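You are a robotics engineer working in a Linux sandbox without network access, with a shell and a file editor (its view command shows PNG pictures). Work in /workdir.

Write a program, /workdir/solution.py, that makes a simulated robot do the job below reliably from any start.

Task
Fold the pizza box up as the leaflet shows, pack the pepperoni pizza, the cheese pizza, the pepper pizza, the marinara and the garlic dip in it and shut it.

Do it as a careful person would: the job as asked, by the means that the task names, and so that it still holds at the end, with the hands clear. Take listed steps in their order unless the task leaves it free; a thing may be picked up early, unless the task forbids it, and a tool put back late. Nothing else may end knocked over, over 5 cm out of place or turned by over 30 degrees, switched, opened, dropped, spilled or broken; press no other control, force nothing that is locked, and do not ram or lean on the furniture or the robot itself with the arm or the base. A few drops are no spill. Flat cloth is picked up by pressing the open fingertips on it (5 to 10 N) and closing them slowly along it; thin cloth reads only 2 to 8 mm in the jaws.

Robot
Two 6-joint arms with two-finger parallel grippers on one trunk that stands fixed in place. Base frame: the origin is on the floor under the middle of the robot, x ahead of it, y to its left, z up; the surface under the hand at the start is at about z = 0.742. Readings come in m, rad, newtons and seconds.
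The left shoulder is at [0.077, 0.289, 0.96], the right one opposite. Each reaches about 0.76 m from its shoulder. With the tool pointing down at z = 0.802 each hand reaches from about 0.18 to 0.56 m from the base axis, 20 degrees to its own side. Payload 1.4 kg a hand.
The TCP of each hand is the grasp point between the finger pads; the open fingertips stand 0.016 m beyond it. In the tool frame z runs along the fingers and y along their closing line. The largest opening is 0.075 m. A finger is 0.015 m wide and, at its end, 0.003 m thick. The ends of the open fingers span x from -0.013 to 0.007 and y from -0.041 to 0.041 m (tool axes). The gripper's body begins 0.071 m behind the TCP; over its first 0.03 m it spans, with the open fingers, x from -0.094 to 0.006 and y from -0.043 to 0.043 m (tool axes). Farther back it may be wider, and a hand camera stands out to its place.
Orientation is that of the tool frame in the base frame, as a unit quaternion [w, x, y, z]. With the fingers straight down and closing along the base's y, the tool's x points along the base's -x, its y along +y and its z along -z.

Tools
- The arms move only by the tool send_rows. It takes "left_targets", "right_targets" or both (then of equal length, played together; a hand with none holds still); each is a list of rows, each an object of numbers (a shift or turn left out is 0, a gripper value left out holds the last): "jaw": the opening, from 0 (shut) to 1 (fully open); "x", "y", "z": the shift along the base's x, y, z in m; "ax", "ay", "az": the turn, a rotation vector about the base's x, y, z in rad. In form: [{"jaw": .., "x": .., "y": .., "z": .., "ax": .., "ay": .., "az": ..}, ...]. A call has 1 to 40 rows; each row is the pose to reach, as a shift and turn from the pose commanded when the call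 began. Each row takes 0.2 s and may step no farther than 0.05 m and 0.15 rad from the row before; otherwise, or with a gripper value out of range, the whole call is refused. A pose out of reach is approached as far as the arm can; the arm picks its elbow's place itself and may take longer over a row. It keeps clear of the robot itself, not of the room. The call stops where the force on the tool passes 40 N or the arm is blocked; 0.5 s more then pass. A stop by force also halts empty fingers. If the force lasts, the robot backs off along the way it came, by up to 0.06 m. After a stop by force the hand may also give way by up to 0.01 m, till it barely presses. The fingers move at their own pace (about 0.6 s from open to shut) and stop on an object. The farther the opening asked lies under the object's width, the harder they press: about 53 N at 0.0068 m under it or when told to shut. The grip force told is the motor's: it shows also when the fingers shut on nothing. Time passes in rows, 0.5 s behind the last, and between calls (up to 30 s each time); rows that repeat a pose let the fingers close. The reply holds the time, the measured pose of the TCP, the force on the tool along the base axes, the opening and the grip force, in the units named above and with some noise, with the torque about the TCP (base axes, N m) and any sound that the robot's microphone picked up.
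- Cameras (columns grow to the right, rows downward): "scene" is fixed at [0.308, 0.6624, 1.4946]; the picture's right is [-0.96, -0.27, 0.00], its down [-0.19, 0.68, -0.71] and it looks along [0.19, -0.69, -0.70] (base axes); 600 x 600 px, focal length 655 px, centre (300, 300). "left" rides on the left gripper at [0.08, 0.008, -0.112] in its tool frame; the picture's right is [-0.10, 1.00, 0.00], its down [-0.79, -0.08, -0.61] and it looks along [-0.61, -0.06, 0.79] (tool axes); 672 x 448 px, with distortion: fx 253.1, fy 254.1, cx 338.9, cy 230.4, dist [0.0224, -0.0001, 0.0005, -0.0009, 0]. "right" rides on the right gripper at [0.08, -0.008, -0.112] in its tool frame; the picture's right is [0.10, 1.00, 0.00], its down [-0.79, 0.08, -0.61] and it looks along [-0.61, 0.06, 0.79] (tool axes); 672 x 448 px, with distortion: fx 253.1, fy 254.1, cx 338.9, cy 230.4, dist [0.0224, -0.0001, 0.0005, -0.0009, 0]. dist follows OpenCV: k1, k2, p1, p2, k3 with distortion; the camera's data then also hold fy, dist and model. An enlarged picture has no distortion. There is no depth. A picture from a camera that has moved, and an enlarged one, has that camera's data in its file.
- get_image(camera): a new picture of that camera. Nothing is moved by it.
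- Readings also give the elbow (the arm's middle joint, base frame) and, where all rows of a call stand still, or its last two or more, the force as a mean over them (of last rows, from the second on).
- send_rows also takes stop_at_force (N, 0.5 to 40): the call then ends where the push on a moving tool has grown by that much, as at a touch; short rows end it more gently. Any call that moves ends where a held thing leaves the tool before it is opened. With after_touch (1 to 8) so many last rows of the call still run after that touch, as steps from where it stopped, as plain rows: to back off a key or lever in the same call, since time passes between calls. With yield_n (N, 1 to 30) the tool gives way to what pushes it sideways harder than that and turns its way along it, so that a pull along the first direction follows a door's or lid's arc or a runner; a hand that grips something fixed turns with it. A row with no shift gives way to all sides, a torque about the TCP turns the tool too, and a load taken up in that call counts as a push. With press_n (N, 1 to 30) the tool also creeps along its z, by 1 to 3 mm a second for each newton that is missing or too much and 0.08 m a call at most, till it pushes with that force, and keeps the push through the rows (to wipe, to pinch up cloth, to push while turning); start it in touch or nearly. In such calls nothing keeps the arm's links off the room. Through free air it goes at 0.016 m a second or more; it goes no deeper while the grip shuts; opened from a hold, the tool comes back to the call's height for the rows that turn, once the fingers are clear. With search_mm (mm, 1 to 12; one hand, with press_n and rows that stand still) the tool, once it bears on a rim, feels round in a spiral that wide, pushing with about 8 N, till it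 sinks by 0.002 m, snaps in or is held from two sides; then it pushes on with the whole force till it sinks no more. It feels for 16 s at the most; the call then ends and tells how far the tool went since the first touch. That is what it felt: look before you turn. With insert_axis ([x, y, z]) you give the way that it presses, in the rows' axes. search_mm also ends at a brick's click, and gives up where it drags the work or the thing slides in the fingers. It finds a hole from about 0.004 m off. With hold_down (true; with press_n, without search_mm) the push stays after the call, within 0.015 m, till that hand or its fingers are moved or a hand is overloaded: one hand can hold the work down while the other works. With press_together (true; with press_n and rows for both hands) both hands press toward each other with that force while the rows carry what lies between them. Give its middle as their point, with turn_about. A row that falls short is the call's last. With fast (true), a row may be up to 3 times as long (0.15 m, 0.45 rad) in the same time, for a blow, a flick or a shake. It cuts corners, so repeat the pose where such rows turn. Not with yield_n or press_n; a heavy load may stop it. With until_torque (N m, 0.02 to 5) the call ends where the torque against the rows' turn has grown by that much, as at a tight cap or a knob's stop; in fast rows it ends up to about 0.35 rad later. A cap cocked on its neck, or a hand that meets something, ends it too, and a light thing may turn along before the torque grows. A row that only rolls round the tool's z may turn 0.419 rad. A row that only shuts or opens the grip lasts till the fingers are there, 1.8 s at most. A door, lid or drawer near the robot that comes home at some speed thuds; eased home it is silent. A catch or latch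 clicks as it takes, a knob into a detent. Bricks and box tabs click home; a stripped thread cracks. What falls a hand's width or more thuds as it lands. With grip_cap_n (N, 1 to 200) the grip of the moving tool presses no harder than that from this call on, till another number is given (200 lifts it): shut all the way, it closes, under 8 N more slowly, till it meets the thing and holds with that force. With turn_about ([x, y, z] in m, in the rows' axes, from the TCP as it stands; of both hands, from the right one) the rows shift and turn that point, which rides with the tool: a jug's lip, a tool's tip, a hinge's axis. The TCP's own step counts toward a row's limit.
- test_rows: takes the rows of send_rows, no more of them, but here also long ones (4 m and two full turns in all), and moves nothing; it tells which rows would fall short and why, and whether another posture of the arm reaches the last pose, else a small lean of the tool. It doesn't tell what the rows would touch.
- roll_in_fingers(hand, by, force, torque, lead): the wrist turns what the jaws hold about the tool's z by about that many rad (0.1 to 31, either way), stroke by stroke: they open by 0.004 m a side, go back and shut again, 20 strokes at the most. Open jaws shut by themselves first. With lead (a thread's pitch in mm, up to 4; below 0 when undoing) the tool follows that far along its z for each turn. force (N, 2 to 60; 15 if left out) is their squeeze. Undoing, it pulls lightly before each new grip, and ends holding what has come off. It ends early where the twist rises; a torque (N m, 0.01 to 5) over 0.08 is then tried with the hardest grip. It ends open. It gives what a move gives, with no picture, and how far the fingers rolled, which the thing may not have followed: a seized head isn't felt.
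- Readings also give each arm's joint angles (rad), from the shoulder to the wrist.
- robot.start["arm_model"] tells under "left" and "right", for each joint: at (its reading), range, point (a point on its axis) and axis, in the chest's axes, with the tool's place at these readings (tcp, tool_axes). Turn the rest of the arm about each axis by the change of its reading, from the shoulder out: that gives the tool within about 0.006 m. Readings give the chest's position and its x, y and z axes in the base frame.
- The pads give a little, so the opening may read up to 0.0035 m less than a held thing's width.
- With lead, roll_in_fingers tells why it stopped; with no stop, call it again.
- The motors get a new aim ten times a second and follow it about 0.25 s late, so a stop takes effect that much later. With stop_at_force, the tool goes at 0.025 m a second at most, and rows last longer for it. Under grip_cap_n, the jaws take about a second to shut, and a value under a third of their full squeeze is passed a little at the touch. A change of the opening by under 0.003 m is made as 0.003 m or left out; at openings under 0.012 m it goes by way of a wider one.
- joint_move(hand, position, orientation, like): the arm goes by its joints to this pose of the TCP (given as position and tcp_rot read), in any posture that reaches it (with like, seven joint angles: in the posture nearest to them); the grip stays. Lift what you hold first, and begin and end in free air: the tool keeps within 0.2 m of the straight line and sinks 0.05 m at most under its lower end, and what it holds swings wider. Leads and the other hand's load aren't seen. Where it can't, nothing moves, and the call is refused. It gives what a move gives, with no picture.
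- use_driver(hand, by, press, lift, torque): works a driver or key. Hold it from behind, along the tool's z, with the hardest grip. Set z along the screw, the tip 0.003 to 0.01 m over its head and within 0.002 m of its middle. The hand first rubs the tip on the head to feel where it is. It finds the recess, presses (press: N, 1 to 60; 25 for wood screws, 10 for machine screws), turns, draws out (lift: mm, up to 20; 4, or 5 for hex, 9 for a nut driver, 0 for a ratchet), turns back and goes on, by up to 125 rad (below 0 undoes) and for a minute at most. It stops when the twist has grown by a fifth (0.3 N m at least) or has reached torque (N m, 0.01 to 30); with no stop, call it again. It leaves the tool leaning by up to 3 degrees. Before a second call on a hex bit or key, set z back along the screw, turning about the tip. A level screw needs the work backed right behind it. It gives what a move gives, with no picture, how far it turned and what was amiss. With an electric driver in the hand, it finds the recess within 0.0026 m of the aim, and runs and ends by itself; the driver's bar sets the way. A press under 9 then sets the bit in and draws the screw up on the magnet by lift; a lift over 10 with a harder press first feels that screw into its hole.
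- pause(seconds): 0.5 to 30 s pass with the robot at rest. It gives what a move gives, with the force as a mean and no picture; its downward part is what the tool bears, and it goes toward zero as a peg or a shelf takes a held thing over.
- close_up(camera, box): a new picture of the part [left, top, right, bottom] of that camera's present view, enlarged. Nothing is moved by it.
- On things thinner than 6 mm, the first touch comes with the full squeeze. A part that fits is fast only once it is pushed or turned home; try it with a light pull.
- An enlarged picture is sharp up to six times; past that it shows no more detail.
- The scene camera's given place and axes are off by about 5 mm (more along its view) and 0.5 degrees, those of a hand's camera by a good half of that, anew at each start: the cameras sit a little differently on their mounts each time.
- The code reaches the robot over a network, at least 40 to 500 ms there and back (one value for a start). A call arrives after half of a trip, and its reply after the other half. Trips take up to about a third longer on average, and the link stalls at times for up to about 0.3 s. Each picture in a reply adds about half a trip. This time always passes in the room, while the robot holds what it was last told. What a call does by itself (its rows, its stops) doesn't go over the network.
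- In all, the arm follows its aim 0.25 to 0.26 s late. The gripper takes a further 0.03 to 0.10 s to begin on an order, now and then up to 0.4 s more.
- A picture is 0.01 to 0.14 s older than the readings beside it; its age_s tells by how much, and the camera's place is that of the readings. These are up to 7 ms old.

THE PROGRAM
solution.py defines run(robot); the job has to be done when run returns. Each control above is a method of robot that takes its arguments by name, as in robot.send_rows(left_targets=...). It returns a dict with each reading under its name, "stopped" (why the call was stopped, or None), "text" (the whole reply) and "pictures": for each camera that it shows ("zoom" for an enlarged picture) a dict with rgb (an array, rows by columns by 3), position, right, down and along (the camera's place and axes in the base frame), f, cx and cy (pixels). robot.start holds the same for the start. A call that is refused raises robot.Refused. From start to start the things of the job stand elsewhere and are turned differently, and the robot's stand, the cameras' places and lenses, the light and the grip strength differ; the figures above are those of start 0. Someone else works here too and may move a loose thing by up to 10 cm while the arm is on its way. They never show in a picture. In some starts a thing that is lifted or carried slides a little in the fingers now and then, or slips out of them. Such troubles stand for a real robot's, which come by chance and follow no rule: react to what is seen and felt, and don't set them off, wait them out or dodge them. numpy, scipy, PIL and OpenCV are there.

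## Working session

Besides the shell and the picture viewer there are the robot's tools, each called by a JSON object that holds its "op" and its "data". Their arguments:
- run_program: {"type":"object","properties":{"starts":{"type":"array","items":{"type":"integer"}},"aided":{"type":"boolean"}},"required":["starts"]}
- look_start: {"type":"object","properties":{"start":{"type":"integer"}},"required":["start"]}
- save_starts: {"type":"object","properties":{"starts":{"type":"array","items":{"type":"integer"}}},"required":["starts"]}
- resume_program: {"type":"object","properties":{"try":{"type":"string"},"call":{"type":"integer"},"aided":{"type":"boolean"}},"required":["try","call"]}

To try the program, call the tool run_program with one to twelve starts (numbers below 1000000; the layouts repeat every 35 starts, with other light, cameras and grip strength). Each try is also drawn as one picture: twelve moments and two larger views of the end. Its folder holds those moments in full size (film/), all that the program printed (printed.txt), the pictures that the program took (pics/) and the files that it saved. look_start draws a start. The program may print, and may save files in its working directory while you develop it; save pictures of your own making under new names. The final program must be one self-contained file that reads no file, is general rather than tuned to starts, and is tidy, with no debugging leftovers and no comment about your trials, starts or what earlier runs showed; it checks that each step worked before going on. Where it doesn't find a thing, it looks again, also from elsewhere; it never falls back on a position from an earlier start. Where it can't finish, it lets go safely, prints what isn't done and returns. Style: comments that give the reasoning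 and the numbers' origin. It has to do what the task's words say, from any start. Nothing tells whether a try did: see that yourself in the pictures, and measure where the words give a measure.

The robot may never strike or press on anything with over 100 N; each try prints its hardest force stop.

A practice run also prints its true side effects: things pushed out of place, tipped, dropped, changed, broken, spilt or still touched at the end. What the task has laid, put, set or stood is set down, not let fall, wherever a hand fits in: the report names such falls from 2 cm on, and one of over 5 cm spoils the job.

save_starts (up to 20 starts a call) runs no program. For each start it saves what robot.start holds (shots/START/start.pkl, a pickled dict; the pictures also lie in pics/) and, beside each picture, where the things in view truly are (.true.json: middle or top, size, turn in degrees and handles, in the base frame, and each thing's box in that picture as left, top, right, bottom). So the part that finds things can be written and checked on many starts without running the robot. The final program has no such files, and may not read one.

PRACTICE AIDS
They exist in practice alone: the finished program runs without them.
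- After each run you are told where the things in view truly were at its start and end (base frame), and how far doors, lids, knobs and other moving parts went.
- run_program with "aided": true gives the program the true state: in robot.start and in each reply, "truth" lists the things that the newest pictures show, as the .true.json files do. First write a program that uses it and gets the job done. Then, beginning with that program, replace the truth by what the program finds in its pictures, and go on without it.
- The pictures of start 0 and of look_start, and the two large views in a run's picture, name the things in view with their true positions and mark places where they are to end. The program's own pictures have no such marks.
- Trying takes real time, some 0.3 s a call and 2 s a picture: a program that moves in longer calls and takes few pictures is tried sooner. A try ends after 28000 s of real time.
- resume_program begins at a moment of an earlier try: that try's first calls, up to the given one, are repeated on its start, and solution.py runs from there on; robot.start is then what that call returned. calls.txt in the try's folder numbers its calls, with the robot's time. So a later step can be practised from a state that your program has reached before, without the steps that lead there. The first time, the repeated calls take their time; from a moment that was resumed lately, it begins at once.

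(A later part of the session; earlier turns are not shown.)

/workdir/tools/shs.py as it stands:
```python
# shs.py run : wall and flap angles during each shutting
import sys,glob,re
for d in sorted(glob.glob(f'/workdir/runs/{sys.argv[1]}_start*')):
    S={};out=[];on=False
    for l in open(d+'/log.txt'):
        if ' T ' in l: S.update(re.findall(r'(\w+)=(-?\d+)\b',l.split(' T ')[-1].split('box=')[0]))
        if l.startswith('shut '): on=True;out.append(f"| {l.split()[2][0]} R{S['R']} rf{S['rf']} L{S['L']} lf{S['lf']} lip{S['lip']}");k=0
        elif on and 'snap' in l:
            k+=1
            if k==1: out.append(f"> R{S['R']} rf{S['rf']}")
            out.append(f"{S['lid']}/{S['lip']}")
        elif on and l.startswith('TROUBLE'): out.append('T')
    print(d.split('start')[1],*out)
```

```bash
cd /workdir && cat src/08_motion.py
```

```text
# ---------------------------------------------------------------------------------------------
# Moving. The joints are springs with friction, so the command has to lead the wanted path by
# the friction's dead band, and a push is made by leading it farther still.
# ---------------------------------------------------------------------------------------------

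OPEN = 75.0
DOWN = np.diag([-1.0, 1.0, -1.0])    # fingers down, closing along y, camera toward the robot
DEAD_BAND = np.radians([0.26, 0.62, 0.56, 0.37, 0.3, 0.41])    # lag of each joint in free moves
STIFFNESS = np.array([80.0, 80, 80, 10, 10, 10])               # N m per rad
LONGEST_LEAD = np.radians(21)    # a joint that lags by 30 degrees counts as blocked
OTHER = {"left": "right", "right": "left"}
# Spots of the blank where one hand may pin it to the table while the other one works.
ON_BASE = mirrored([(-25, 35), (5, 30), (20, 35), (30, 35), (28, 18)])
ANYWHERE = mirrored([(-150, 70), (-105, 75), (0, 30), (105, 70), (170, 105), (235, 105)])

# One pose on a path: the tool's true pose, the opening, the fingertips' push (N) and twist (N m),
# whether the jaws squeeze what holds them that far apart, the crease angles that differ by then,
# and the corners of what is carried, in the tool frame.
NO_PUSH = np.zeros(6)
Step = namedtuple("Step", "tool gap push squeeze folds load", defaults=[NO_PUSH, False, {}, np.zeros((0, 3))])


def fingers_at(frame, point, rotation=np.eye(3), gap=0.0, push=(0, 0, 0), **more):
    """The step that has the middle of the fingertips at a point of a frame, turned from straight down."""
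    return Step(frame @ pose(point, rotation @ DOWN) @ pose(-TIP), gap, np.r_[frame[:3, :3] @ push, 0, 0, 0], **more)


def leaning(bearing, lean):
    """The turn that swings the fingertips from straight down toward a bearing."""
    return rz(bearing) @ ry(-lean) @ rz(-bearing)


def drawn_back(step, distance):
    return step._replace(tool=step.tool @ pose((0, 0, -distance)), push=NO_PUSH)


def raised(step, height):
    return step._replace(tool=pose((0, 0, height)) @ step.tool, push=NO_PUSH)


def bearing_on(step, point, force):
    """The step with a push and twist that amount to this force at a point of what is held."""
    return step._replace(push=np.r_[force, np.cross(point - apply(step.tool, TIP), force) / 1000])


def blend(first, last, share):
    return last._replace(tool=between(first.tool, last.tool, share), gap=first.gap + share * (last.gap - first.gap),
                         push=first.push + share * (last.push - first.push))


def rows_between(first, last, speed):
    """How many rows of 0.2 s it takes; a radian counts as 200 mm and a newton as 2 mm."""
    way = max(np.linalg.norm(last.tool[:3, 3] - first.tool[:3, 3]), abs(last.gap - first.gap) / 2,
              200 * np.linalg.norm(rotvec(last.tool[:3, :3] @ first.tool[:3, :3].T)),
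              2 * np.linalg.norm(last.push - first.push))
    return max(1, int(np.ceil(way / min(0.2 * speed, 28))))


class Trouble(Exception):
    """A step of the job didn't work."""


class Arm:
    """Turns paths of the true tool into the rows of one hand."""

    def __init__(self, hand, belief):
        self.hand, self.belief, self.chain = hand, belief, belief.chains[hand]
        self.step = Step(belief.tool(hand), belief.gap(hand))
        self.take_over()

    def take_over(self):
        """Go on from where the arm is."""
        self.command = read_pose(self.belief.reading, self.hand)
        self.joints = self.belief.joints(self.hand)
        self.heading = np.zeros(6)    # from -1 to 1: the way that each joint last went
        self.step = self.step._replace(tool=self.belief.tool(self.hand), push=NO_PUSH)

    def aimed(self):
        """The present step, with the tool where the newest calibration puts it."""
        return self.step._replace(tool=self.belief.tool_at(self.hand, self.joints), folds={})

    def advance(self, step):
        """The pose to command for the next step."""
        joints = self.belief.joints_for(self.hand, step.tool)
        self.heading = np.clip(self.heading + (joints - self.joints) / np.radians(0.15), -1, 1)
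        self.joints, self.step = joints, step
        tool, points, axes = self.chain.forward(joints)
        torque = np.cross(axes, apply(tool, TIP) - points) @ step.push[:3] / 1000 + axes @ step.push[3:]
        lead = torque / STIFFNESS
        lead /= max(1, np.abs(lead).max() / LONGEST_LEAD)
        return self.chain.forward(self.chain.within(joints + self.heading * DEAD_BAND + lead))[0]

    def error(self):
        """From the joints to where they should be."""
        return self.joints - self.belief.joints(self.hand)

    def amend(self, share):
        """The robot doesn't tell its command, and changes it where a row falls short: infer it from the error."""
        self.command = self.chain.forward(self.chain.solve(self.command) - share * self.error())[0]

    def lag(self):
        """From the fingertips to where they should be."""
        return apply(self.step.tool, TIP) - apply(self.belief.tool(self.hand), TIP)

    def push_for(self, shift):
        """The push that bends the arm by this much at the fingertips."""
        tool, points, axes = self.chain.forward(self.joints)
        levers = np.cross(axes, apply(tool, TIP) - points)
        return np.linalg.solve(levers.T / STIFFNESS @ levers / 1000 + 0.5 * np.eye(3), shift)

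    def rows(self, steps):
        origin, rows = self.command, []
        for step in steps:
            target = self.advance(step)
            size = max(np.linalg.norm(target[:3, 3] - self.command[:3, 3]) / 49,    # a row's limits
                       np.linalg.norm(rotvec(target[:3, :3] @ self.command[:3, :3].T)) / 0.148)
            self.command = between(self.command, target, 1 / max(size, 1))
            values = np.r_[(self.command[:3, 3] - origin[:3, 3]) / 1000, rotvec(self.command[:3, :3] @ origin[:3, :3].T),
                           0 if step.squeeze else np.clip(step.gap / OPEN, 0, 1)]
            rows.append(dict(zip(("x", "y", "z", "ax", "ay", "az", "jaw"), values.tolist())))
        return rows


class Planner:
    """Rates the paths of one hand by the room that they leave."""

    # The robot refuses to bring a hand nearer to its trunk than this.
    TRUNK = staticmethod(distance_to([(np.eye(4), block((-200, -450, 0), (168, 450, 868)))]
                                     + [(pose((60, y, 0)), block((-85, -85, 0), (85, 85, 1020))) for y in (300, -300)]))

    def __init__(self, cell, hand, touching=(), other_joints=(None,)):
        self.belief, self.hand, self.chain = cell.belief, hand, cell.belief.chains[hand]
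        self.other = distance_to([part for joints in other_joints for part in self.belief.arm_solids(OTHER[hand], joints)])
        self.clutter = distance_to(cell.clutter(any(name in FOOD for name in touching)))
        self.things = cell.tall_things() + [(place, solid(FOOD[name].corners)) for name, place in cell.food.items() if name not in touching]
        self.things += [(self.belief.box, block((-200, -200, 0), (300, 200, 215)))] * cell.lost    # its lid may stand anywhere
        self.apart = np.array([name not in touching for name in PANELS])
        self.boxes, self.postures = {}, {}

    def joints(self, step):
        key = step.tool.tobytes()
        if key not in self.postures:
            self.postures[key] = self.belief.joints_for(self.hand, step.tool)
        return self.postures[key]

    def card(self, folds):
        """The distance to the panels and other things that are not to be touched, and the points of the panels' edges."""
        key = tuple((name, np.asarray(value).tobytes()) for name, value in folds.items())
        if key not in self.boxes:
            solids = itertools.compress(zip(self.belief.panels(folds).values(), PANEL_SOLIDS), self.apart)
            self.boxes[key] = distance_to([*solids, *self.things]), self.belief.edges(folds)[self.apart[EDGE_PANEL]]
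        return self.boxes[key]

    def cost(self, step, wanted=5.0):
        """0 where there is room on all sides; it grows with the square of what is lacking."""
        joints = self.joints(step)
        local = hand_points(step.gap)
        points = apply(step.tool, local)
        _, _, elbow, wrist, motor, _ = self.chain.forward(joints)[1]
        links = np.r_[np.linspace(elbow, wrist, 6), [motor]]
        robot = min(self.TRUNK(points), self.TRUNK(links) - 45, self.other(points) - 15, self.other(links) - 60)
        to_panels, edges = self.card(step.folds)
        card = min(to_panels(np.r_[points, apply(step.tool, step.load)]), to_panels(links) - 38, distance_to(hand_solids(step.tool, step.gap))(edges))
        table = points[local[:, 2] < -10, 2].min() - self.belief["box"][2]
        shortfalls = (wanted - card, wanted - table, (15 - robot) / 5, 3 * (2 - robot), (wanted - self.clutter(points)) / 4)
        return np.sum(np.maximum(shortfalls, 0) ** 2)

    def rating(self, dislike, make, wanted, gather):
        """Ever sharper lower bounds of a path's cost: the joints' room comes first, as it is quickly told."""
        steps, room, worst = sum(make(), []), np.inf, 0
        for step in (steps[0], *steps[:0:-1]):
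            room = min(room, self.chain.room(self.joints(step)))
            cost = dislike + max(8 - room, 0) ** 2 / 4 if room > 1.5 else np.inf
            yield cost
        for step in steps:
            worst = gather((worst, self.cost(step, wanted)))
            yield cost + worst

    def best(self, options, wanted=5.0, gather=max, limit=np.inf):
        """Of (dislike, function that makes a path's parts), the least sum of dislike and cost, and that function."""
        queue = sorted((dislike, number, make, self.rating(dislike, make, wanted, gather))
                       for number, (dislike, make) in enumerate(options))
        while queue and queue[0][0] < limit:
            bound, number, make, rating = heapq.heappop(queue)
            higher = next((cost for cost in rating if cost > bound), None)
            if higher is None:
                return bound, make
            heapq.heappush(queue, (higher, number, make, rating))
        return np.inf, None


def just(*parts):
    """The function that makes a path of these parts."""
    return lambda: parts


class Cell:
    """The robot with what it knows of the table."""

    TABLE_GUESS = 742.0    # from the task; the true height is found by the cameras
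    TOO_TIGHT = 100.0      # the cost of a path that cuts 5 mm into the card

    def __init__(self, robot):
        self.robot = robot
        self.belief = Belief(robot.start, {hand: Chain(robot.start, hand) for hand in HANDS})
        self.belief.state[self.belief.part["box"][:3]] = 380, 0, self.TABLE_GUESS    # the middle of the arms' reach
        self.arms = {hand: Arm(hand, self.belief) for hand in HANDS}
        self.scene = View("scene", robot.start["pictures"]["scene"])
        self.clicks, self.last_moved, self.lost = 0, None, False
        self.lane = None    # the blank's first pose: the strip of table along it is known to be clear
        self.farthest = None    # the greatest x and y at which food has been seen
        self.loose, self.packed = {}, {}    # where food last lay outside the box, and where it lies in the box's frame

    def clutter(self, among_food):
        """Beside the lane lie other things, none taller than the box's walls."""
        sides = ((165, -5 if among_food else 30), (-655, 50))
        return [(self.lane, block((-300, y, -50), (500, y + 500, height))) for y, height in sides]

    def tall_things(self):
        """The leaflet may stand right behind the food, leaning back, and other things to the left of it."""
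        if self.farthest is None:
            return []
        corner = pose((*self.farthest, self.belief["box"][2]))
        return [(corner @ pose((55, 0, 0), ry(20)), block((0, -150, -20), (300, 400, 350))),
                *((corner, block((-600, left, -20), (100, 500, height))) for left, height in ((55, 38), (145, 75)))]

    @property
    def food(self):
        return {**self.loose, **{name: self.belief.box @ place for name, place in self.packed.items()}}

    def put_food(self, name, place):
        inside = inverse(self.belief.box) @ place
        if np.all(np.abs(inside[:3, 3]) < (HALF_X, HALF_Y, 30)):
            self.packed[name] = inside
        else:
            self.loose[name] = place
            self.packed.pop(name, None)
            self.farthest = place[:2, 3] if self.farthest is None else np.maximum(self.farthest, place[:2, 3] - 4)

    def call(self, control, **arguments):
        reply = self.belief.reading = getattr(self.robot, control)(**arguments)
        self.clicks += " ".join(re.findall(r"heard:.*", reply["text"])).count("click")
        return reply

    def move(self, hand, steps, speed=120, rest=0, **options):
        """Take a hand through a list of steps at about this speed (mm/s), then rest so many rows."""
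        arm, fine, self.last_moved = self.arms[hand], [], hand
        for first, last in zip([arm.aimed(), *steps], steps):
            count = rows_between(first, last, speed)
            fine += [blend(first, last, (row + 1) / count) for row in range(count)]
        fine += fine[-1:] * rest
        if min(arm.chain.room(self.belief.joints_for(hand, step.tool)) for step in fine) < -3:
            raise Trouble(f"a path is out of the {hand} arm's reach")
        while fine:
            rows = arm.rows(fine[:40])
            reply = self.call("send_rows", **{hand + "_targets": rows}, **options)
            done = len(rows)
            if reply["stopped"]:
                arm.take_over()
                row = re.search(r"row (\d+)", reply["stopped"])
                # Card that turns between the jaws lets them close, which the robot takes for a loss.
                if not (row and "left the tool" in reply["stopped"]):
                    raise Trouble(reply["stopped"])
                done = max(1, int(row[1]))
            elif f"row {done}:" in reply["text"]:
                arm.amend(1)
            fine = fine[done:]

    def settle(self, hand, steps, speed=60):
        """Go to each of these steps in free air as exactly as the joints' friction allows."""
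        arm = self.arms[hand]
        for step in steps:
            self.move(hand, [step], speed, rest=1)
            for _ in range(4):
                askew = rotvec(step.tool[:3, :3] @ self.belief.tool(hand)[:3, :3].T)
                if np.linalg.norm(arm.lag()) < 2.5 and np.linalg.norm(askew) < np.radians(0.7):
                    break
                arm.amend(0.6)
                self.move(hand, [step], rest=1)

    def work(self, hand, steps, stride=6, most=12, **options):
        """Go through steps against an unknown resistance, adding the push that the lag calls for."""
        arm, extra = self.arms[hand], np.zeros(6)
        for first, last in zip([arm.aimed(), *steps], steps):
            count = int(np.ceil(np.linalg.norm(last.tool[:3, 3] - first.tool[:3, 3]) / stride + 0.1))
            for row in range(count):
                step = blend(first, last, (row + 1) / count)
                for _ in range(3):
                    self.move(hand, [step._replace(push=step.push + extra)], speed=50, **options)
                    extra[:3] += 0.7 * arm.push_for(arm.lag())
                    extra *= most / max(np.linalg.norm(extra), most)
                    if np.linalg.norm(arm.lag()) < 4:
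                        break
            show(self,hand,f'work {arm.step.push[:3]}')    # DEV

    def go(self, hand, goal):
        """Take a hand through free air, along its joints, leaning the arm back as far as is needed."""
        arm, belief = self.arms[hand], self.belief
        first, last = (arm.chain.within(joints, 0.03, 27) for joints in (arm.joints, belief.joints_for(hand, goal.tool)))

        def way(lift, spread):
            swerve = np.radians([-spread, -lift, 0, 0, 0, 0])
            corners = [first, first + swerve * (0, 1, 1, 1, 1, 1), (first + last) / 2 + swerve,
                       last + swerve * (0, 1, 1, 1, 1, 1), last]
            path = [joints for a, b in zip(corners, corners[1:])
                    for joints in np.linspace(a, b, 1 + int(np.ceil(np.linalg.norm((b - a) * (2, 2, 2, 1, 1, 1)) / 0.1)))[1:]]
            return [[goal._replace(tool=belief.tool_at(hand, joints), folds={}) for joints in [first, *path]]]

        options = [(0.1 * (lift + spread), partial(way, lift, spread)) for lift in (0, 6, 12, 20, 30, 42) for spread in (0, 20)]
        _, make = Planner(self, hand).best(options, wanted=15, gather=sum)
        if make is None:
            raise Trouble(f"the {hand} arm finds no way")
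        self.move(hand, make()[0][-4:0:-3][::-1] + [goal], rest=1)
        arm.amend(1 if np.abs(arm.error()).max() > np.radians(1) else 0.3)

    def parking(self, hand):
        side = 1 if hand == "left" else -1
        return fingers_at(np.eye(4), (330, side * 380, self.TABLE_GUESS + 170), ry(-15), gap=40)

    def lift_off(self, hand):
        step = self.arms[hand].aimed()
        self.move(hand, [raised(step, 0), raised(step, 65)], speed=70)

    def park(self, hand):
        step, goal = self.arms[hand].aimed(), self.parking(hand)
        if step.push.any():    # it holds the box for the other hand, which came last and goes first
            self.park(OTHER[hand])
            self.lift_off(hand)
        if np.linalg.norm(step.tool[:3, 3] - goal.tool[:3, 3]) > 40:
            self.go(hand, goal)

    def let_go(self, height=120):
        """After trouble, hands below this height ease off, open up, back away and rise over the walls, the holding one last."""
        for hand in sorted(HANDS, key=lambda hand: hand != self.last_moved):
            self.arms[hand].take_over()
            step, table = self.arms[hand].aimed(), self.belief["box"][2]
            if apply(step.tool, TIP)[2] < table + height:
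                step = step._replace(gap=min(self.belief.gap(hand) + 25 * step.squeeze, OPEN), squeeze=False)
                back = drawn_back(step, 60)
                with contextlib.suppress(Trouble):
                    self.move(hand, [step, back], speed=50)
                    self.move(hand, [raised(back, max(table + 80 - apply(back.tool, TIP)[2], 0))], speed=50)

    def hold_path(self, spot, bearing, lean, heading, work):
        """Shut fingers pin this spot of the box to the table, while the other hand takes the steps of its work."""
        step = fingers_at(self.belief.box, spot, rz(bearing) @ ry(-lean) @ rz(heading), push=(0, 0, -20))
        height = apply(self.belief.box, spot)[2] + CARD / 2 - apply(step.tool, hand_points(0))[:, 2].min()
        step = step._replace(tool=raised(step, height).tool)
        return [raised(step, 65)], [raised(step, 0), step], [step._replace(folds=other.folds) for other in work]

    def choose_hold(self, hand, spots, parts, limit):
        """The cost and the best way to pin the box down, clear of the other hand's path."""
        belief, work = self.belief, [step for part in parts for step in part[::-4]]
        frames = panel_poses(belief.angles)
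        level = [name for name, frame in frames.items()
                 if np.abs(apply(frame, [(x, y, 0) for x, y in PANELS[name][3]])[:, 2]).max() < 6]
        spots = [apply(frames[name], (*spot, 0)) for spot in spots for name in level if outside(name, np.array(spot)) < 0]
        options = [(lean / 20, partial(self.hold_path, spot, bearing, lean, heading, work)) for spot, bearing, lean, heading
                   in itertools.product(spots, range(-150, 151, 30), (15, 30, 45, 58), range(-180, 180, 45))]
        planner = Planner(self, hand, level, [belief.joints_for(OTHER[hand], step.tool) for step in work])
        return planner.best(options, 10, limit=limit)

    def choose(self, options, touching=(), hands=HANDS, held=(), limit=TOO_TIGHT):
        """The cost, hand and path that are best, the other hand being parked or holding the box down.

        The options are in one list for both hands or in a list for each.
        """
        best = np.inf, None, None, None
        for hand in hands:
            parked = self.belief.joints_for(OTHER[hand], self.parking(OTHER[hand]).tool)
            cost, make = Planner(self, hand, touching, [parked]).best(options[hand] if hand in options else options, limit=limit)
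            more, hold = self.choose_hold(OTHER[hand], held, make(), limit - cost) if held and make else (0, None)
            if cost + more < limit:
                limit, best = cost + more, (cost + more, hand, make, hold)
        return best

    def reach_for(self, options, touching=(), hands=HANDS, held=()):
        """Go to the start of the best path and look. Gives the hand and the function that makes the path."""
        unmoved = False
        for _ in range(4):
            cost, hand, make, hold = self.choose(options, touching, hands, held)
            if make is None:
                raise Trouble("no arm can get there")
            note('chose',hand,f'{cost:.1f}',make.func.__name__,brief(make.args[1:]),hold and hold.args[0])    # DEV
            place, other = self.belief["box"][:2], OTHER[hand]
            self.park(hand if hold else other)
            there = not hold or self.arrive(other, hold()[0][0], place, unmoved)
            if hold and there:
                self.move(other, hold()[1], speed=50)
            if there and self.arrive(hand, make()[0][0], place, unmoved):
                return hand, make
            self.belief.box_may_slide(8)
            self.inspect(hand)
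            unmoved = np.linalg.norm(self.belief["box"][:2] - place) < 8
        raise Trouble("the box doesn't stay in its place")

    def arrive(self, hand, step, place, if_unseen):
        """Go to a step near the box, and tell whether the box is still in its place."""
        self.go(hand, step)
        self.belief.box_may_slide(2)
        if not self.belief.see_box(self.picture(hand), 0.6):
            return if_unseen
        return np.linalg.norm(self.belief["box"][:2] - place) < 8

    def check_pinch(self, hand):
        if not 1 < self.belief.gap(hand) < 9:
            raise Trouble(f"the {hand} hand has missed the card")

    def wait(self, seconds):
        while seconds > 0:
            self.call("pause", seconds=float(np.clip(seconds, 0.5, 30)))
            seconds -= 30

    def picture(self, camera):
        return View(camera, self.robot.get_image(camera=camera)["pictures"][camera])

    def close_up(self, point, radius):
        """The scene camera's enlarged picture of a ball round a point."""
        scene = self.scene
        local = apply(inverse(scene.stated), point)
        half = min(scene.focal[0] * radius / local[2], scene.size[0] / 2)
        middle = np.clip(scene.project(local), half, scene.size - half)
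        box = [int(value) for value in (*(middle - half), *(middle + half))]
        return View("scene", self.robot.close_up(camera="scene", box=box)["pictures"]["zoom"])

    def view_of(self, hand, point, distance, heading):
        """A hand camera's picture of a point, from as steeply above as the arm allows."""
        # The point is to show in the half of the picture that the gripper leaves free.
        camera, sight, options = (80, 0, -112), ry(-24)[:, 2], []
        distances = (distance, distance + 50, distance + 100) if self.lost else (distance,)
        for twist, bearing, lean, distance in itertools.product(range(-90, 91, 30), range(-180, 180, 45), (5, 18, 32, 48), distances):
            rotation = leaning(bearing, lean) @ rz(twist) @ DOWN
            step = Step(pose(point - rotation @ (distance * sight + camera), rotation), OPEN)
            slant = np.degrees(np.arccos(-rotation[2] @ sight))
            if slant < 58:
                options.append((slant / 9.5 + abs(twist - heading) / 20, just([step])))
        _, make = Planner(self, hand).best(options, wanted=20, limit=300)
        if make is None:
            raise Trouble(f"the {hand} hand finds no place to look from")
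        self.go(hand, make()[0][0])
        return self.picture(hand)

    def inspect(self, hand):
        """Look at the box from one place after another, till all its creases are known."""
        belief = self.belief
        self.park(OTHER[hand])
        for _ in range(2):
            seen = False
            for heading in (90, 0, -60, 40):
                points = belief.edges({})
                with contextlib.suppress(Trouble):
                    view = self.view_of(hand, (points.min(0) + points.max(0)) / 2, 290, heading)
                    seen |= belief.see_box(view) or not seen and find_box(belief, view)
                self.lost = not seen
                if seen and not belief.vague():
                    break
            if seen:
                return
            self.park(hand)
            self.lost = not find_box(belief, self.picture("scene"))
        raise Trouble("the box isn't to be found")

    def tip(self, hand, finger=0):
        """Where a fingertip is in the box's frame."""
        tip = TIP + (0, finger * self.belief.gap(hand) / 2, 0)
        return apply(inverse(self.belief.box) @ self.belief.tool(hand), tip)
```

```bash
cd /workdir && cat src/09_fold.py src/05_view.py
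```

```text
# ---------------------------------------------------------------------------------------------
# Moving the box about by a side wall. The wrists bend little, so each part of the job needs the
# box at its own distance.
# ---------------------------------------------------------------------------------------------

Grip = namedtuple("Grip", "along radius slant flip depth skew")


def pinch_step(belief, name, grip, folds, skew=0.0, spare=0.0):
    """The hand on a panel, with the creases at these angles.

    The fingers cross the panel's edge at (along, radius) of its crease's frame and reach that
    depth over it, slanted in its plane from square to the crease. With a skew the panel stands
    across the jaws: its edge on the outer pad, and the inner fingertip on its face.
    """
    frame = (belief.panel(name, folds) @ crease_frame(name, grip.along)
             @ pose((0, grip.radius, -CARD / 2), rx(skew - 90) @ ry(grip.slant)))
    gap = grip.depth * cos(grip.slant) * np.tan(np.radians(skew)) + CARD / cos(skew)
    return fingers_at(frame, (0, -gap / 2, -grip.depth), rz(grip.flip), min(gap + spare, OPEN),
                      squeeze=not spare, folds=folds)


def spaced(first, last, spacing=15):
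    return np.linspace(first, last, 2 + int(abs(last - first) / spacing))


def carry_path(belief, wall, grip, stages):
    """Hold the box by a wall and take it through these poses and crease angles."""
    around = pinch_step(belief, wall, grip, {}, spare=20)
    held = [pinch_step(belief, wall, grip, stage) for stage in [{}, *stages]]
    free = pinch_step(belief, wall, grip, stages[-1], spare=20)
    return [drawn_back(around, grip.depth + 20), around], held, [free, drawn_back(free, grip.depth + 20)]


def take_wall(cell, options):
    """Pinch a side wall. Gives the hand and the rest of the best of these carrying paths."""
    hand, make = cell.reach_for(options, touching=HANDS)
    near, held, leave = make()
    cell.move(hand, near, speed=60)
    cell.move(hand, held[:1], rest=4, grip_cap_n=50)
    cell.check_pinch(hand)
    return hand, held[1:], leave


def slide_path(belief, wall, grip, goal):
    return carry_path(belief, wall, grip, [{"box": between(belief.box, goal, share)} for share in (0.5, 1)])


def slide_options(belief, goal):
    """The hand grips toward the back, where the middle of the box's weight lies."""
    return [(abs(along - 40) / 30 + abs(slant) / 15, partial(slide_path, belief, wall, Grip(s * along, WALL, slant, flip, 23, 0), goal))
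            for (wall, s), along, slant, flip in itertools.product(zip(HANDS, (1, -1)), (0, -35, 35), (0, -15, 15, -30, 30), (0, 180))
            if belief[wall] > 60]


def slide_box(cell, goal):
    hand, held, leave = take_wall(cell, slide_options(cell.belief, goal))
    cell.move(hand, held, speed=80)
    cell.work(hand, held[-1:], most=4)
    cell.move(hand, leave, speed=80)
    cell.belief.put_box(goal)
    cell.belief.box_may_slide(6)
    cell.inspect(hand)


def in_lane(cell, x, yaw=None, left=0):
    """A pose of the box on its first line or to the left of it, with its middle this far ahead of the robot."""
    place = cell.lane @ pose(((x - cell.lane[0, 3]) / cell.lane[0, 0], left, 0))
    return pose((*place[:2, 3], cell.belief["box"][2]), place[:3, :3] if yaw is None else rz(yaw))


def make_room(cell, places, rate, leeway=40):
    """Slide the box to the place that a task rates best. The first is preferred, and so is staying within its leeway."""
    belief, here = cell.belief, cell.belief.box
    least, best = np.inf, here
    for place in [here, *places]:
        cost = 10 * np.linalg.norm(place[:2, 3] - places[0][:2, 3]) / leeway + 10 * (place is not here)
        if cost < least:
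            belief.put_box(place)
            cost += rate(limit=min(least - cost, cell.TOO_TIGHT))[0]
            belief.put_box(here)
        if cost < least and place is not here:
            cost += cell.choose(slide_options(belief, place), HANDS)[0]
        if cost < least:
            least, best = cost, place
    if best is not here:
        slide_box(cell, best)


def approach(cell, distance, leeway, *task, **more):
    """Bring the box to about this distance, or to wherever a task has room, and reach for it."""
    places = [in_lane(cell, distance + share * leeway) for share in (0, -0.5, 0.5, -1, 1, 1.5)]
    make_room(cell, places, partial(cell.choose, *task, **more), leeway)
    return cell.reach_for(*task, **more)


# ---------------------------------------------------------------------------------------------
# Folding. A crease takes about 0.15 N m. Pushed with a fingertip, that bends the soft arm by
# centimetres; turned in a pinch, by a degree. So flaps are pinched wherever the wrist allows.
# ---------------------------------------------------------------------------------------------

KEPT = 0.6       # the share of a bend that a crease keeps ...
SETTING = 30     # ... when it has been held for so many seconds
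FARTHEST = 155   # a crease bends no farther
ENOUGH_TO_PINCH = 25    # a flatter flap gives the jaws too little lever to stand it up


def prise_path(belief, name, tilt, along, lean, flip, dip):
    """One fingertip pins the blank, the other pad catches a flap's edge, and the hand tips over.

    The outer tip first dips to the table, which is a card's thickness or 2.3 degrees lower. Card slips at
    0.4 of its load, so the arm pushes inward to share the squeeze between the pinning tip and the table.
    """
    frame, width = belief.box @ crease_frame(name, along), width_of(name)
    gap, spare, force = OPEN - 1, 5, 28
    pin = np.array([0, spare + width - gap, CARD / 2 + 5.5 * sin(abs(lean))])

    def step(angle, span, down=0, inward=0):
        step = fingers_at(frame, pin + rx(angle) @ (0, span / 2, 0), rx(angle) @ ry(lean) @ rz(flip), span)
        return bearing_on(step, apply(frame, pin + (0, 12 * (angle < 0), 0)), frame[:3, :3] @ (0, -inward, -down))

    def gripping(angle, inward):
        span = -pin[1] * cos(angle) + np.sqrt(width ** 2 - (pin[1] * sin(angle)) ** 2)
        return step(angle, span, force, inward)._replace(gap=span - 18)

    over, free = step(-dip, gap), step(tilt, gap)
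    lift = [gripping(share * tilt, 6.5 - 2 * share) for share in (0, 0.5, 1)]
    return ([raised(over, 25), raised(over, 8)], [over, step(-dip, gap, force)], [gripping(-dip, 8.5)], lift,
            [step(tilt, gap, force), free, raised(free, 25)])


def prise(cell, name, places, distance, dip):
    """Bend a flap that lies too flat to be pinched. It gains about 18 degrees each time."""
    belief = cell.belief
    options = [(abs(along) / 30 + abs(lean), partial(prise_path, belief, name, 27, along, lean, flip, dip))
               for along, lean, flip in itertools.product(places, (0, -12, 12), (0, 180))]
    hand, make = approach(cell, *distance, options, touching=(name, PANELS[name][0]))
    near, down, catch, lift, leave = make()
    cell.settle(hand, near[1:])
    cell.move(hand, down, speed=50)
    cell.move(hand, catch, rest=2, grip_cap_n=19)
    cell.move(hand, lift, speed=70)
    cell.wait(SETTING)
    show(cell,hand,'lifted')    # DEV
    cell.move(hand, leave[:1], speed=20, rest=2)
    cell.move(hand, leave[1:], speed=80, rest=1)
    belief.box_may_slide(5)
    belief.assume(name, belief[name] + 18, 10)
    # This view is along the crease. From over the box's middle, two angles can look alike.
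    belief.see_box(cell.picture(hand))
    belief.box_may_slide(3)
    cell.inspect(hand)


def fold_path(belief, name, grip, farthest, others, weight_at=None):
    """Turn a panel in a pinch while other creases go to their angles, and keep a point of the box pressed down."""
    first, final = belief[name], KEPT * farthest

    def step(angle, share, skew=0.0):
        folds = {other: belief[other] + share * (goal - belief[other]) for other, goal in others.items()}
        step = pinch_step(belief, name, grip, {**folds, name: angle}, skew)
        return step if weight_at is None or skew else bearing_on(step, apply(belief.box, weight_at), (0, 0, -4))

    around = pinch_step(belief, name, grip, {}, grip.skew, 18 + 10 * sin(grip.slant) ** 2)
    shut = pinch_step(belief, name, grip, {}, grip.skew)
    upright = [step(first + grip.skew - skew, 0, skew) for skew in spaced(grip.skew, 0)[1:]]
    angles = spaced(first + grip.skew, farthest)[1:]
    over = [step(angle, number / len(angles)) for number, angle in enumerate(angles, 1)]
    last = max(final, first + grip.skew)
    back = [step(angle, 1) for angle in spaced(farthest, last)[1:]]
    free = pinch_step(belief, name, grip, {**others, name: final}, last - final, 30)
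    return ([drawn_back(around, grip.depth + 20), around], [shut] + upright, over,
            back + [raised(back[-1], 0), free, drawn_back(free, grip.depth + 20)])


def fold(cell, name, hand, make, grip_force):
    """Pinch a flap, bend it beyond its place and hold it while the crease sets."""
    belief = cell.belief
    near, upright, over, leave = make()
    cell.settle(hand, near)
    cell.move(hand, upright[:1], rest=2, grip_cap_n=25)
    cell.move(hand, upright[1:], speed=50, rest=2)
    cell.check_pinch(hand)
    cell.move(hand, over, speed=90, grip_cap_n=grip_force)
    show(cell,hand,'over')    # DEV
    cell.wait(SETTING)
    cell.move(hand, leave, speed=90)
    belief.box_may_slide(6)
    for crease, angle in leave[-1].folds.items():
        belief.assume(crease, angle, 10 if carries(name, crease) or crease in belief.row_of(name) else 3)
    cell.inspect(hand)


def fold_flap(cell, name, farthest, attempt):
    """Fold a side wall or one of the lid's flaps, which has to lie well within reach for that."""
    belief, width = cell.belief, width_of(name)
    ends = far_edge(name)[:, 0]
    places = np.unique(np.clip((0, -25, 25, -50, 50), ends.min() + 6, ends.max() - 6))
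    distance = (400, 80) if name in HANDS else (252, 20)
    for error in np.roll((0, -0.9, 0.9), -attempt):    # the wrist's true tilt is uncertain by a degree
        if belief[name] < ENOUGH_TO_PINCH:
            prise(cell, name, places, distance, (3.3 if name == "lip" else 4.1) + error)
    if belief[name] < ENOUGH_TO_PINCH:
        return
    ears = {ear: -22 for ear in CREASES if PANELS[ear][0] == name}    # they meet the blank and bend back
    options = []
    for along, slant, flip, lean, less, short in itertools.product(
            places, (0, -12, 12, -20, 20, -28, 28), (0, 180), (0, 8, -8, 16), (0, 3, 6), (0, 6)):
        depth = max(min(width * sin(belief[name]) - 2, 20) - less, 10)
        grip = Grip(along, width, slant, flip, depth, max(0, 90 - lean - belief[name]))
        if grip.skew <= 90 - ENOUGH_TO_PINCH:
            options.append((abs(along) / 30 + abs(slant) / 8 + abs(lean) / 8 + less + 2 * short,
                            partial(fold_path, belief, name, grip, farthest - short, ears)))
    fold(cell, name, *approach(cell, *distance, options, [name]), 40)


def fold_ear(cell, name, farthest, attempt):
    """Turn an ear in by its upper edge; where the wrist can't turn that far, a part of the way."""
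    belief, wall = cell.belief, PANELS[name][0]
    up = np.sign(crease_frame(name)[1, 0] * crease_frame(name)[1, 3])    # the way along the crease to the top edge
    options = [(abs(slant) / 8 + less / 3 + (radius - 40) / 4 + skew / 3,
                partial(fold_path, belief, name, Grip(up * 22, radius, up * 90 + slant, flip, depth, skew),
                        min(farthest + 3 * attempt, FARTHEST + 3) - less, {wall: 88}, crease_frame(wall)[:3, 3]))
               for (radius, depth), slant, flip, skew, less
               in itertools.product(((40, 23), (49, 21)), (0, -15, 15), (0, 180), (0, 12, 22), (0, 8, 25, 45, 60, 75, 88))
               if KEPT * (farthest - less) > belief[name] + 12 or less == 0]
    fold(cell, name, *approach(cell, 400, 60, options, [name], held=ANYWHERE), 45)


def tipped(box, crease, angle):
    """The box's pose when it is tipped over one of the base's creases."""
    frame = crease_frame(crease)
    return box @ about(frame[:3, 3], -np.radians(angle) * frame[:3, 0])


def tip_path(belief, wall, grip, crease, farthest):
    first, final = belief[crease], 0.5 * farthest
    stages = [{"box": tipped(belief.box, crease, angle), crease: max(angle, first)} for angle in spaced(0, farthest)[1:]]
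    stages += [{"box": tipped(belief.box, crease, angle), crease: max(angle, final)} for angle in spaced(farthest, 0)[1:]]
    return carry_path(belief, wall, grip, stages)


def tip_box(cell, crease, farthest, distance, hold):
    """Tip the box by a side wall, so that the table bends the panels beyond a crease."""
    belief = cell.belief
    options = [(abs(along) / 30 + abs(slant) / 15 + less,
                partial(tip_path, belief, wall, Grip(along, WALL, slant, flip, 28, 0), crease, farthest - less))
               for wall, along, slant, flip, less in itertools.product(HANDS, (0, -35, 35), (0, -15, 15, -30, 30, -48, 48), (0, 180), (0, 10, 20))]
    make_room(cell, [in_lane(cell, distance + more) for more in (0, -30, 30)], partial(cell.choose, options, HANDS))
    hand, held, leave = take_wall(cell, options)
    cell.move(hand, held[:len(held) // 2], speed=80)
    show(cell,hand,'tipped');snap(cell,r=250)    # DEV
    cell.wait(hold)
    cell.move(hand, held[len(held) // 2:] + leave, speed=80)
    belief.box_may_slide(8)
    for name in belief.row_of(crease):
        belief.loosen(name, 3)
    belief.assume(crease, leave[-1].folds[crease], 10)
    cell.inspect(hand)



# ---------------------------------------------------------------------------------------------
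# Pictures.
# ---------------------------------------------------------------------------------------------

class View:
    """A picture with its lens, its stated pose and its edges."""

    NORMAL_WEIGHT = 20.0    # a radian between two edges counts as so many pixels

    def __init__(self, camera, picture):
        self.camera = camera
        self.rgb = np.asarray(picture["rgb"])
        self.size = np.array(self.rgb.shape[1::-1])
        self.focal = np.array([picture["f"], picture.get("fy", picture["f"])])
        self.centre = np.array([picture["cx"], picture["cy"]]) - 0.5
        self.distortion = picture.get("dist", [0] * 5)
        axes = np.c_[picture["right"], picture["down"], picture["along"]]
        self.stated = pose(1000 * np.array(picture["position"]), turn(rotvec(axes)))
        self.find_edges()

    def project(self, points):
        """Pixels of points in the camera's frame."""
        flat = points[..., :2] / np.maximum(points[..., 2:], 1)
        radius2 = np.minimum(np.sum(flat ** 2, -1, keepdims=True), 4)
        k1, k2, p1, p2, _ = self.distortion
        skew = np.array([p2, p1])
        bent = flat * (1 + k1 * radius2 + k2 * radius2 ** 2 + 2 * (flat @ skew)[..., None]) + radius2 * skew
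        return bent * self.focal + self.centre

    def within(self, pixels, margin=3):
        return np.all((pixels > margin) & (pixels < self.size - 1 - margin), -1)

    def find_edges(self):
        """Edges with normals that point off the card.

        The darkest colour channel, less the excess of green, is high on white card and low on
        the table, on the card's brown cut faces and on anything coloured.
        """
        image = cv2.GaussianBlur(self.rgb.astype(np.float32), (0, 0), 0.8)
        green = np.maximum(image[..., 1] - (image[..., 0] + image[..., 2]) / 2, 0)
        white = np.log(np.maximum(image.min(2) - green, 0) + 60)
        gx, gy = cv2.Sobel(white, -1, 1, 0) / 8, cv2.Sobel(white, -1, 0, 1) / 8
        rows, columns = np.nonzero(cv2.Canny(np.int16(gx * 1e4), np.int16(gy * 1e4), 120, 240, L2gradient=True))
        normals = -unit(np.c_[gx[rows, columns], gy[rows, columns]])
        pixels = np.c_[columns, rows].astype(float)
        before, peak, after = (map_coordinates(np.hypot(gx, gy), (pixels + k * normals).T[::-1], order=1,
                                               mode="nearest") for k in (-1, 0, 1))
        offset = 0.5 * (before - after) / np.minimum(before - 2 * peak + after, -1e-6)
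        edges = np.c_[pixels + normals * np.clip(offset, -0.7, 0.7)[:, None], self.NORMAL_WEIGHT * normals]
        # Shading on card stays under this slope. Stronger edges are filed a second time, far from the rest.
        strong = edges[peak > 0.06]
        self.tree = cKDTree(np.r_[np.c_[edges, np.zeros(len(edges))], np.c_[strong, np.full(len(strong), 1000)]])

    def nearest(self, pixels, normals, strong, reach):
        """Distance across to the nearest edge of like direction and strength, and whether one is in reach."""
        kind = np.broadcast_to(np.c_[self.NORMAL_WEIGHT * normals, 1000 * strong], (*pixels.shape[:-1], 3))
        distance, index = self.tree.query(np.concatenate([pixels, kind], -1), distance_upper_bound=reach)
        found = np.isfinite(distance)
        across = np.sum((self.tree.data[np.where(found, index, 0), :2] - pixels) * normals, -1)
        return np.where(found, across, 0), found

    def fingertip(self, guess):
        """The top of the dark finger that rises to about this pixel, or None."""
        half, zoom = 22, 4
        patch = cv2.getRectSubPix(self.rgb.max(2), (2 * half + 1, 2 * half + 1), tuple(map(float, guess)))
        patch = cv2.resize(patch, None, fx=zoom, fy=zoom, interpolation=cv2.INTER_CUBIC)
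        dark, light = np.percentile(patch[-zoom * 3:], 10), np.percentile(patch[:zoom * half], 40)
        _, labels = cv2.connectedComponents(np.uint8(patch < (dark + light) / 2))
        rows, columns = np.nonzero(labels == labels[-1, np.argmin(patch[-1])])
        if light < dark + 40 or rows.min() < zoom:
            return None
        top = np.array([columns[rows < rows.min() + 1.5 * zoom].mean() + 0.5, rows.min()])
        return guess + top / zoom - 0.5 - half
```

```bash
cd /workdir && cat src/07_find.py; sed -n 95,169p src/12_food.py; python3 tools/shs.py 077 | cut -c1-200
```

```text
# ---------------------------------------------------------------------------------------------
# Finding things on the table, in pictures redrawn as seen from above.
# ---------------------------------------------------------------------------------------------

def from_above(belief, view, xs, ys, height):
    """A view's colours over a level grid (rows along x), and where the robot doesn't hide them."""
    camera, _ = belief.camera(view)
    points = np.stack([*np.meshgrid(xs, ys, indexing="ij"), np.full((len(xs), len(ys)), height)], -1)
    local = apply(inverse(camera), points)
    pixels = view.project(local).astype(np.float32)
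    coarse = points[::3, ::3]
    hidden = np.zeros(coarse.shape[:2], np.uint8)
    for frame, planes in belief.robot_solids(view.camera):
        hidden |= hides(frame, planes, camera[:3, 3], coarse.reshape(-1, 3), 3).reshape(hidden.shape)
    hidden = np.repeat(np.repeat(hidden, 3, 0), 3, 1)[:len(xs), :len(ys)]
    colours = cv2.remap(view.rgb, pixels, None, cv2.INTER_LINEAR).astype(np.float32)
    return colours, view.within(pixels) & (local[..., 2] > 25) & (hidden == 0)


def find_box(belief, view):
    """Seek the box wherever the arms could work on it, and tell whether it was found.

    It is tried where its shape, as the camera would see it, best matches what is white.
    """
    step, height = 3.0, belief["box"][2]
    xs, ys = np.arange(-70, 930, step), np.arange(-750, 550, step)
    colours, seen = from_above(belief, view, xs, ys, height)
    green = colours[..., 1] - (colours[..., 0] + colours[..., 2]) / 2
    table = seen & (green > 0.06 * colours[..., 1]) & (colours[..., 1] >= colours[..., 0])
    level = np.median(colours[table].min(1)) if table.any() else 120
    white = seen & ~table & (colours.min(2) > level) & (colours.min(2) > 0.75 * colours.max(2))
    evidence = np.float32(white) - np.float32(seen & ~white) * np.where(table, 1, 0.3).astype(np.float32)
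    eye = belief.camera(view)[0][:3, 3] - belief["box"][:3]
    origin, places = np.array([90, 115]), []
    for yaw in range(-60, 61, 3):
        shape = np.zeros((215, 210), np.uint8)
        for name, frame in panel_poses(belief.angles).items():
            corners = apply(frame, [(x, y, 0) for x, y in PANELS[name][3]]) @ rz(yaw).T
            corners = (eye + (corners - eye) * eye[2] / (eye[2] - corners[:, 2:]))[:, :2] / step + origin
            cv2.fillConvexPoly(shape, np.int32(corners[:, ::-1].round()), 1)
        # Card inside the outline and none in a band of 2 cm round it.
        template = 2 * np.float32(shape) - cv2.dilate(shape, np.ones((15, 15)))
        _, score, _, (column, row) = cv2.minMaxLoc(cv2.matchTemplate(evidence, template, cv2.TM_CCORR))
        places.append((score, xs[row + origin[0]], ys[column + origin[1]], yaw))
    state, covariance, tried = belief.state, belief.covariance, []
    for _, *place in sorted(places, reverse=True):
        if len(tried) < 3 and all(np.abs(np.subtract(place, other) * (1, 1, 2)).max() > 12 for other in tried):
            tried.append(place)
            belief.state, belief.covariance = state.copy(), covariance.copy()
            belief.state[belief.part["box"][[0, 1, 5]]] = place
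            belief.box_may_slide(10)
            if belief.see_box(view, 0.7):
                return True
    belief.state, belief.covariance = state, covariance
    return False

    def colours_at(points):
        return np.transpose([sample(colours[..., channel], points) for channel in range(3)])

    shown, place = visible(on_top(guess, shape.points + 2 * shape.normals)), guess
    if shown.mean() < 0.6:
        return 0, guess
    points, normals, spacing, half = shape.points[shown], shape.normals[shown], 0.33, 50
    across = points[:, None] + normals[:, None] * spacing * np.arange(-half, half + 1)[:, None]
    for stride in (2.0, 0.8, 0.3):
        # How steeply the tint falls on the way out across each point, and how far each change would move that point.
        profiles = sample(image, on_top(place, across.reshape(-1, 2))).reshape(len(points), -1)
        falls = np.maximum(-gaussian_filter1d(profiles, 1.5, order=1) / spacing, 0)
        eye = apply(inverse(place), camera[:3, 3])
        slopes = np.c_[normals, np.sum((points - eye[:2]) * normals, 1) / (eye[2] - shape.level),
                       np.radians(points[:, 0] * normals[:, 1] - points[:, 1] * normals[:, 0])]
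        changes = stride * CHANGES * (1, 1, 1, shape is not DIP)
        index = np.clip(np.int32(changes @ slopes.T / spacing + half + 0.5), 0, 2 * half)
        merits = gaussian_filter1d(np.log1p(falls / 0.03), 1.5 * stride)[np.arange(len(points)), index].mean(1)
        best = np.argmax(merits - ((place[2, 3] + changes[:, 2] - guess[2, 3]) / 40) ** 2)
        place = place @ pose(changes[best, :3], rz(changes[best, 3]))
    score = np.tanh(gaussian_filter1d(falls, 3)[np.arange(len(points)), index[best]] / 0.025).mean()
    rim = shape.points[:60]
    *inside, border = (on_top(place, share * rim + (1 - share) * rim.mean(0)) for share in (0.2, 0.35, 0.5, 0.65, 0.85))
    inside, border = (points[visible(points)] for points in (np.vstack(inside), border))
    if len(inside) < 140 or len(border) < 35 or named(shape, colours_at(inside), np.median(colours_at(border), 0)) != name:
        return 0, guess
    return score * min(shown.mean() + 0.15, 1), place


def find_food(belief, view, expected, middle, reach):
    """The poses of the food that a picture shows within reach of a point, or where it is expected."""
    step, found = 2.0, {}
    xs, ys = (np.arange(value - reach, value + reach, step) for value in middle[:2])
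    height = belief["box"][2] + 22    # the tops, be it on the board, on the table or in the box
    colours, seen = from_above(belief, view, xs, ys, height)
    for name, shape in FOOD.items():
        # A crust is hard to tell from the board. It is taken to start on the left; 8 mm of error would do no harm.
        way = yaw_of(expected[name]) if name in expected else -90
        fits = [fit_food(belief, view, name, pose((xs[row], ys[column], height - shape.level), rz(yaw)))
                for row, column, yaw in likely_places(name, way, colours, seen, step)]
        if name in expected:
            score, place = fit_food(belief, view, name, expected[name])
            fits.append((score + 0.12, place))
        score, place = max(fits, key=lambda fit: fit[0], default=(0, None))
        tell_food(name,fits)    # DEV
        if score > WELL_SEEN:
            found[name] = place
    return found


def note_food(cell, view, middle, reach=190):
    """Take in the food that a picture shows, and give its names."""
    found = find_food(cell.belief, view, cell.food, middle, reach)
    for name, place in found.items():
        cell.put_food(name, place)
    return set(found)


def look_for(cell, name):
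    """Look where a thing last was or else behind the other food, also with the scene camera, and then all over the table."""
    first = sorted((place[:3, 3] + (40, 0, 0) for place in cell.loose.values()), key=lambda point: point[0])[-1:]
    spots = 3 * ([cell.food[name][:3, 3]] if name in cell.food else first)
    spots += [apply(cell.lane, (x, y, 0)) for y in (250, 120, 380, 0) for x in (-20, 120, 260)]
    for number, spot in enumerate(spots):
        hand = "left" if spot[1] > -60 else "right"
        cell.park(OTHER[hand])
        with contextlib.suppress(Trouble):
            view = cell.view_of(hand, spot + (0, 0, 20), 220, (0, -60, 60)[number % 3])
            cell.belief.see_box(view)
            if name in note_food(cell, view, spot):
                return
        if number % 3 == 2 and name in note_food(cell, cell.close_up(spot, 330), spot, 330):
            return
    raise Trouble(f"the {name} isn't to be found")
1 | l R90 rf88 L90 lf92 lip64 > R92 rf88 40/64 41/64 T
10 | l R89 rf88 L89 lf91 lip63 > R90 rf88 44/63 58/63 81/97 84/86 84/86
11 | l R89 rf88 L89 lf92 lip65 > R89 rf88 42/65 60/65 80/92 83/86 83/86
12 | l R89 rf88 L89 lf85 lip66 > R92 rf88 40/66 41/66 T | l R92 rf87 L89 lf85 lip65 > R92 rf87 40/65 41/65 T
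14 | l R89 rf88 L89 lf92 lip62 > R90 rf88 44/62 59/62 81/95 82/87 93/86
2 | l R90 rf88 L89 lf91 lip64 > R90 rf88 43/64 60/64 80/104 85/86 85/85
3 | l R89 rf88 L89 lf92 lip64 > R90 rf88 43/64 59/64 80/100 86/87 86/87
4 | l R89 rf87 L89 lf92 lip50 > R90 rf87 43/50 58/50 84/49 85/45 84/50 | l R90 rf87 L89 lf92 lip61 > R91 rf88 58/61 T
5 | l R89 rf88 L89 lf91 lip64 > R89 rf88 42/64 58/64 81/101 82/87 93/87
6 | l R90 rf88 L90 lf92 lip62 > R91 rf88 42/62 59/62 80/98 86/86 86/86
8 | l R89 rf88 L89 lf91 lip64 > R90 rf88 43/64 59/64 76/103 78/88 78/87
9 | l R89 rf88 L89 lf92 lip36 > R92 rf88 40/36 41/36 T | l R89 rf86 L89 lf92 lip37 > R89 rf86 44/37 60/37 88/36 87/30 84/30
```

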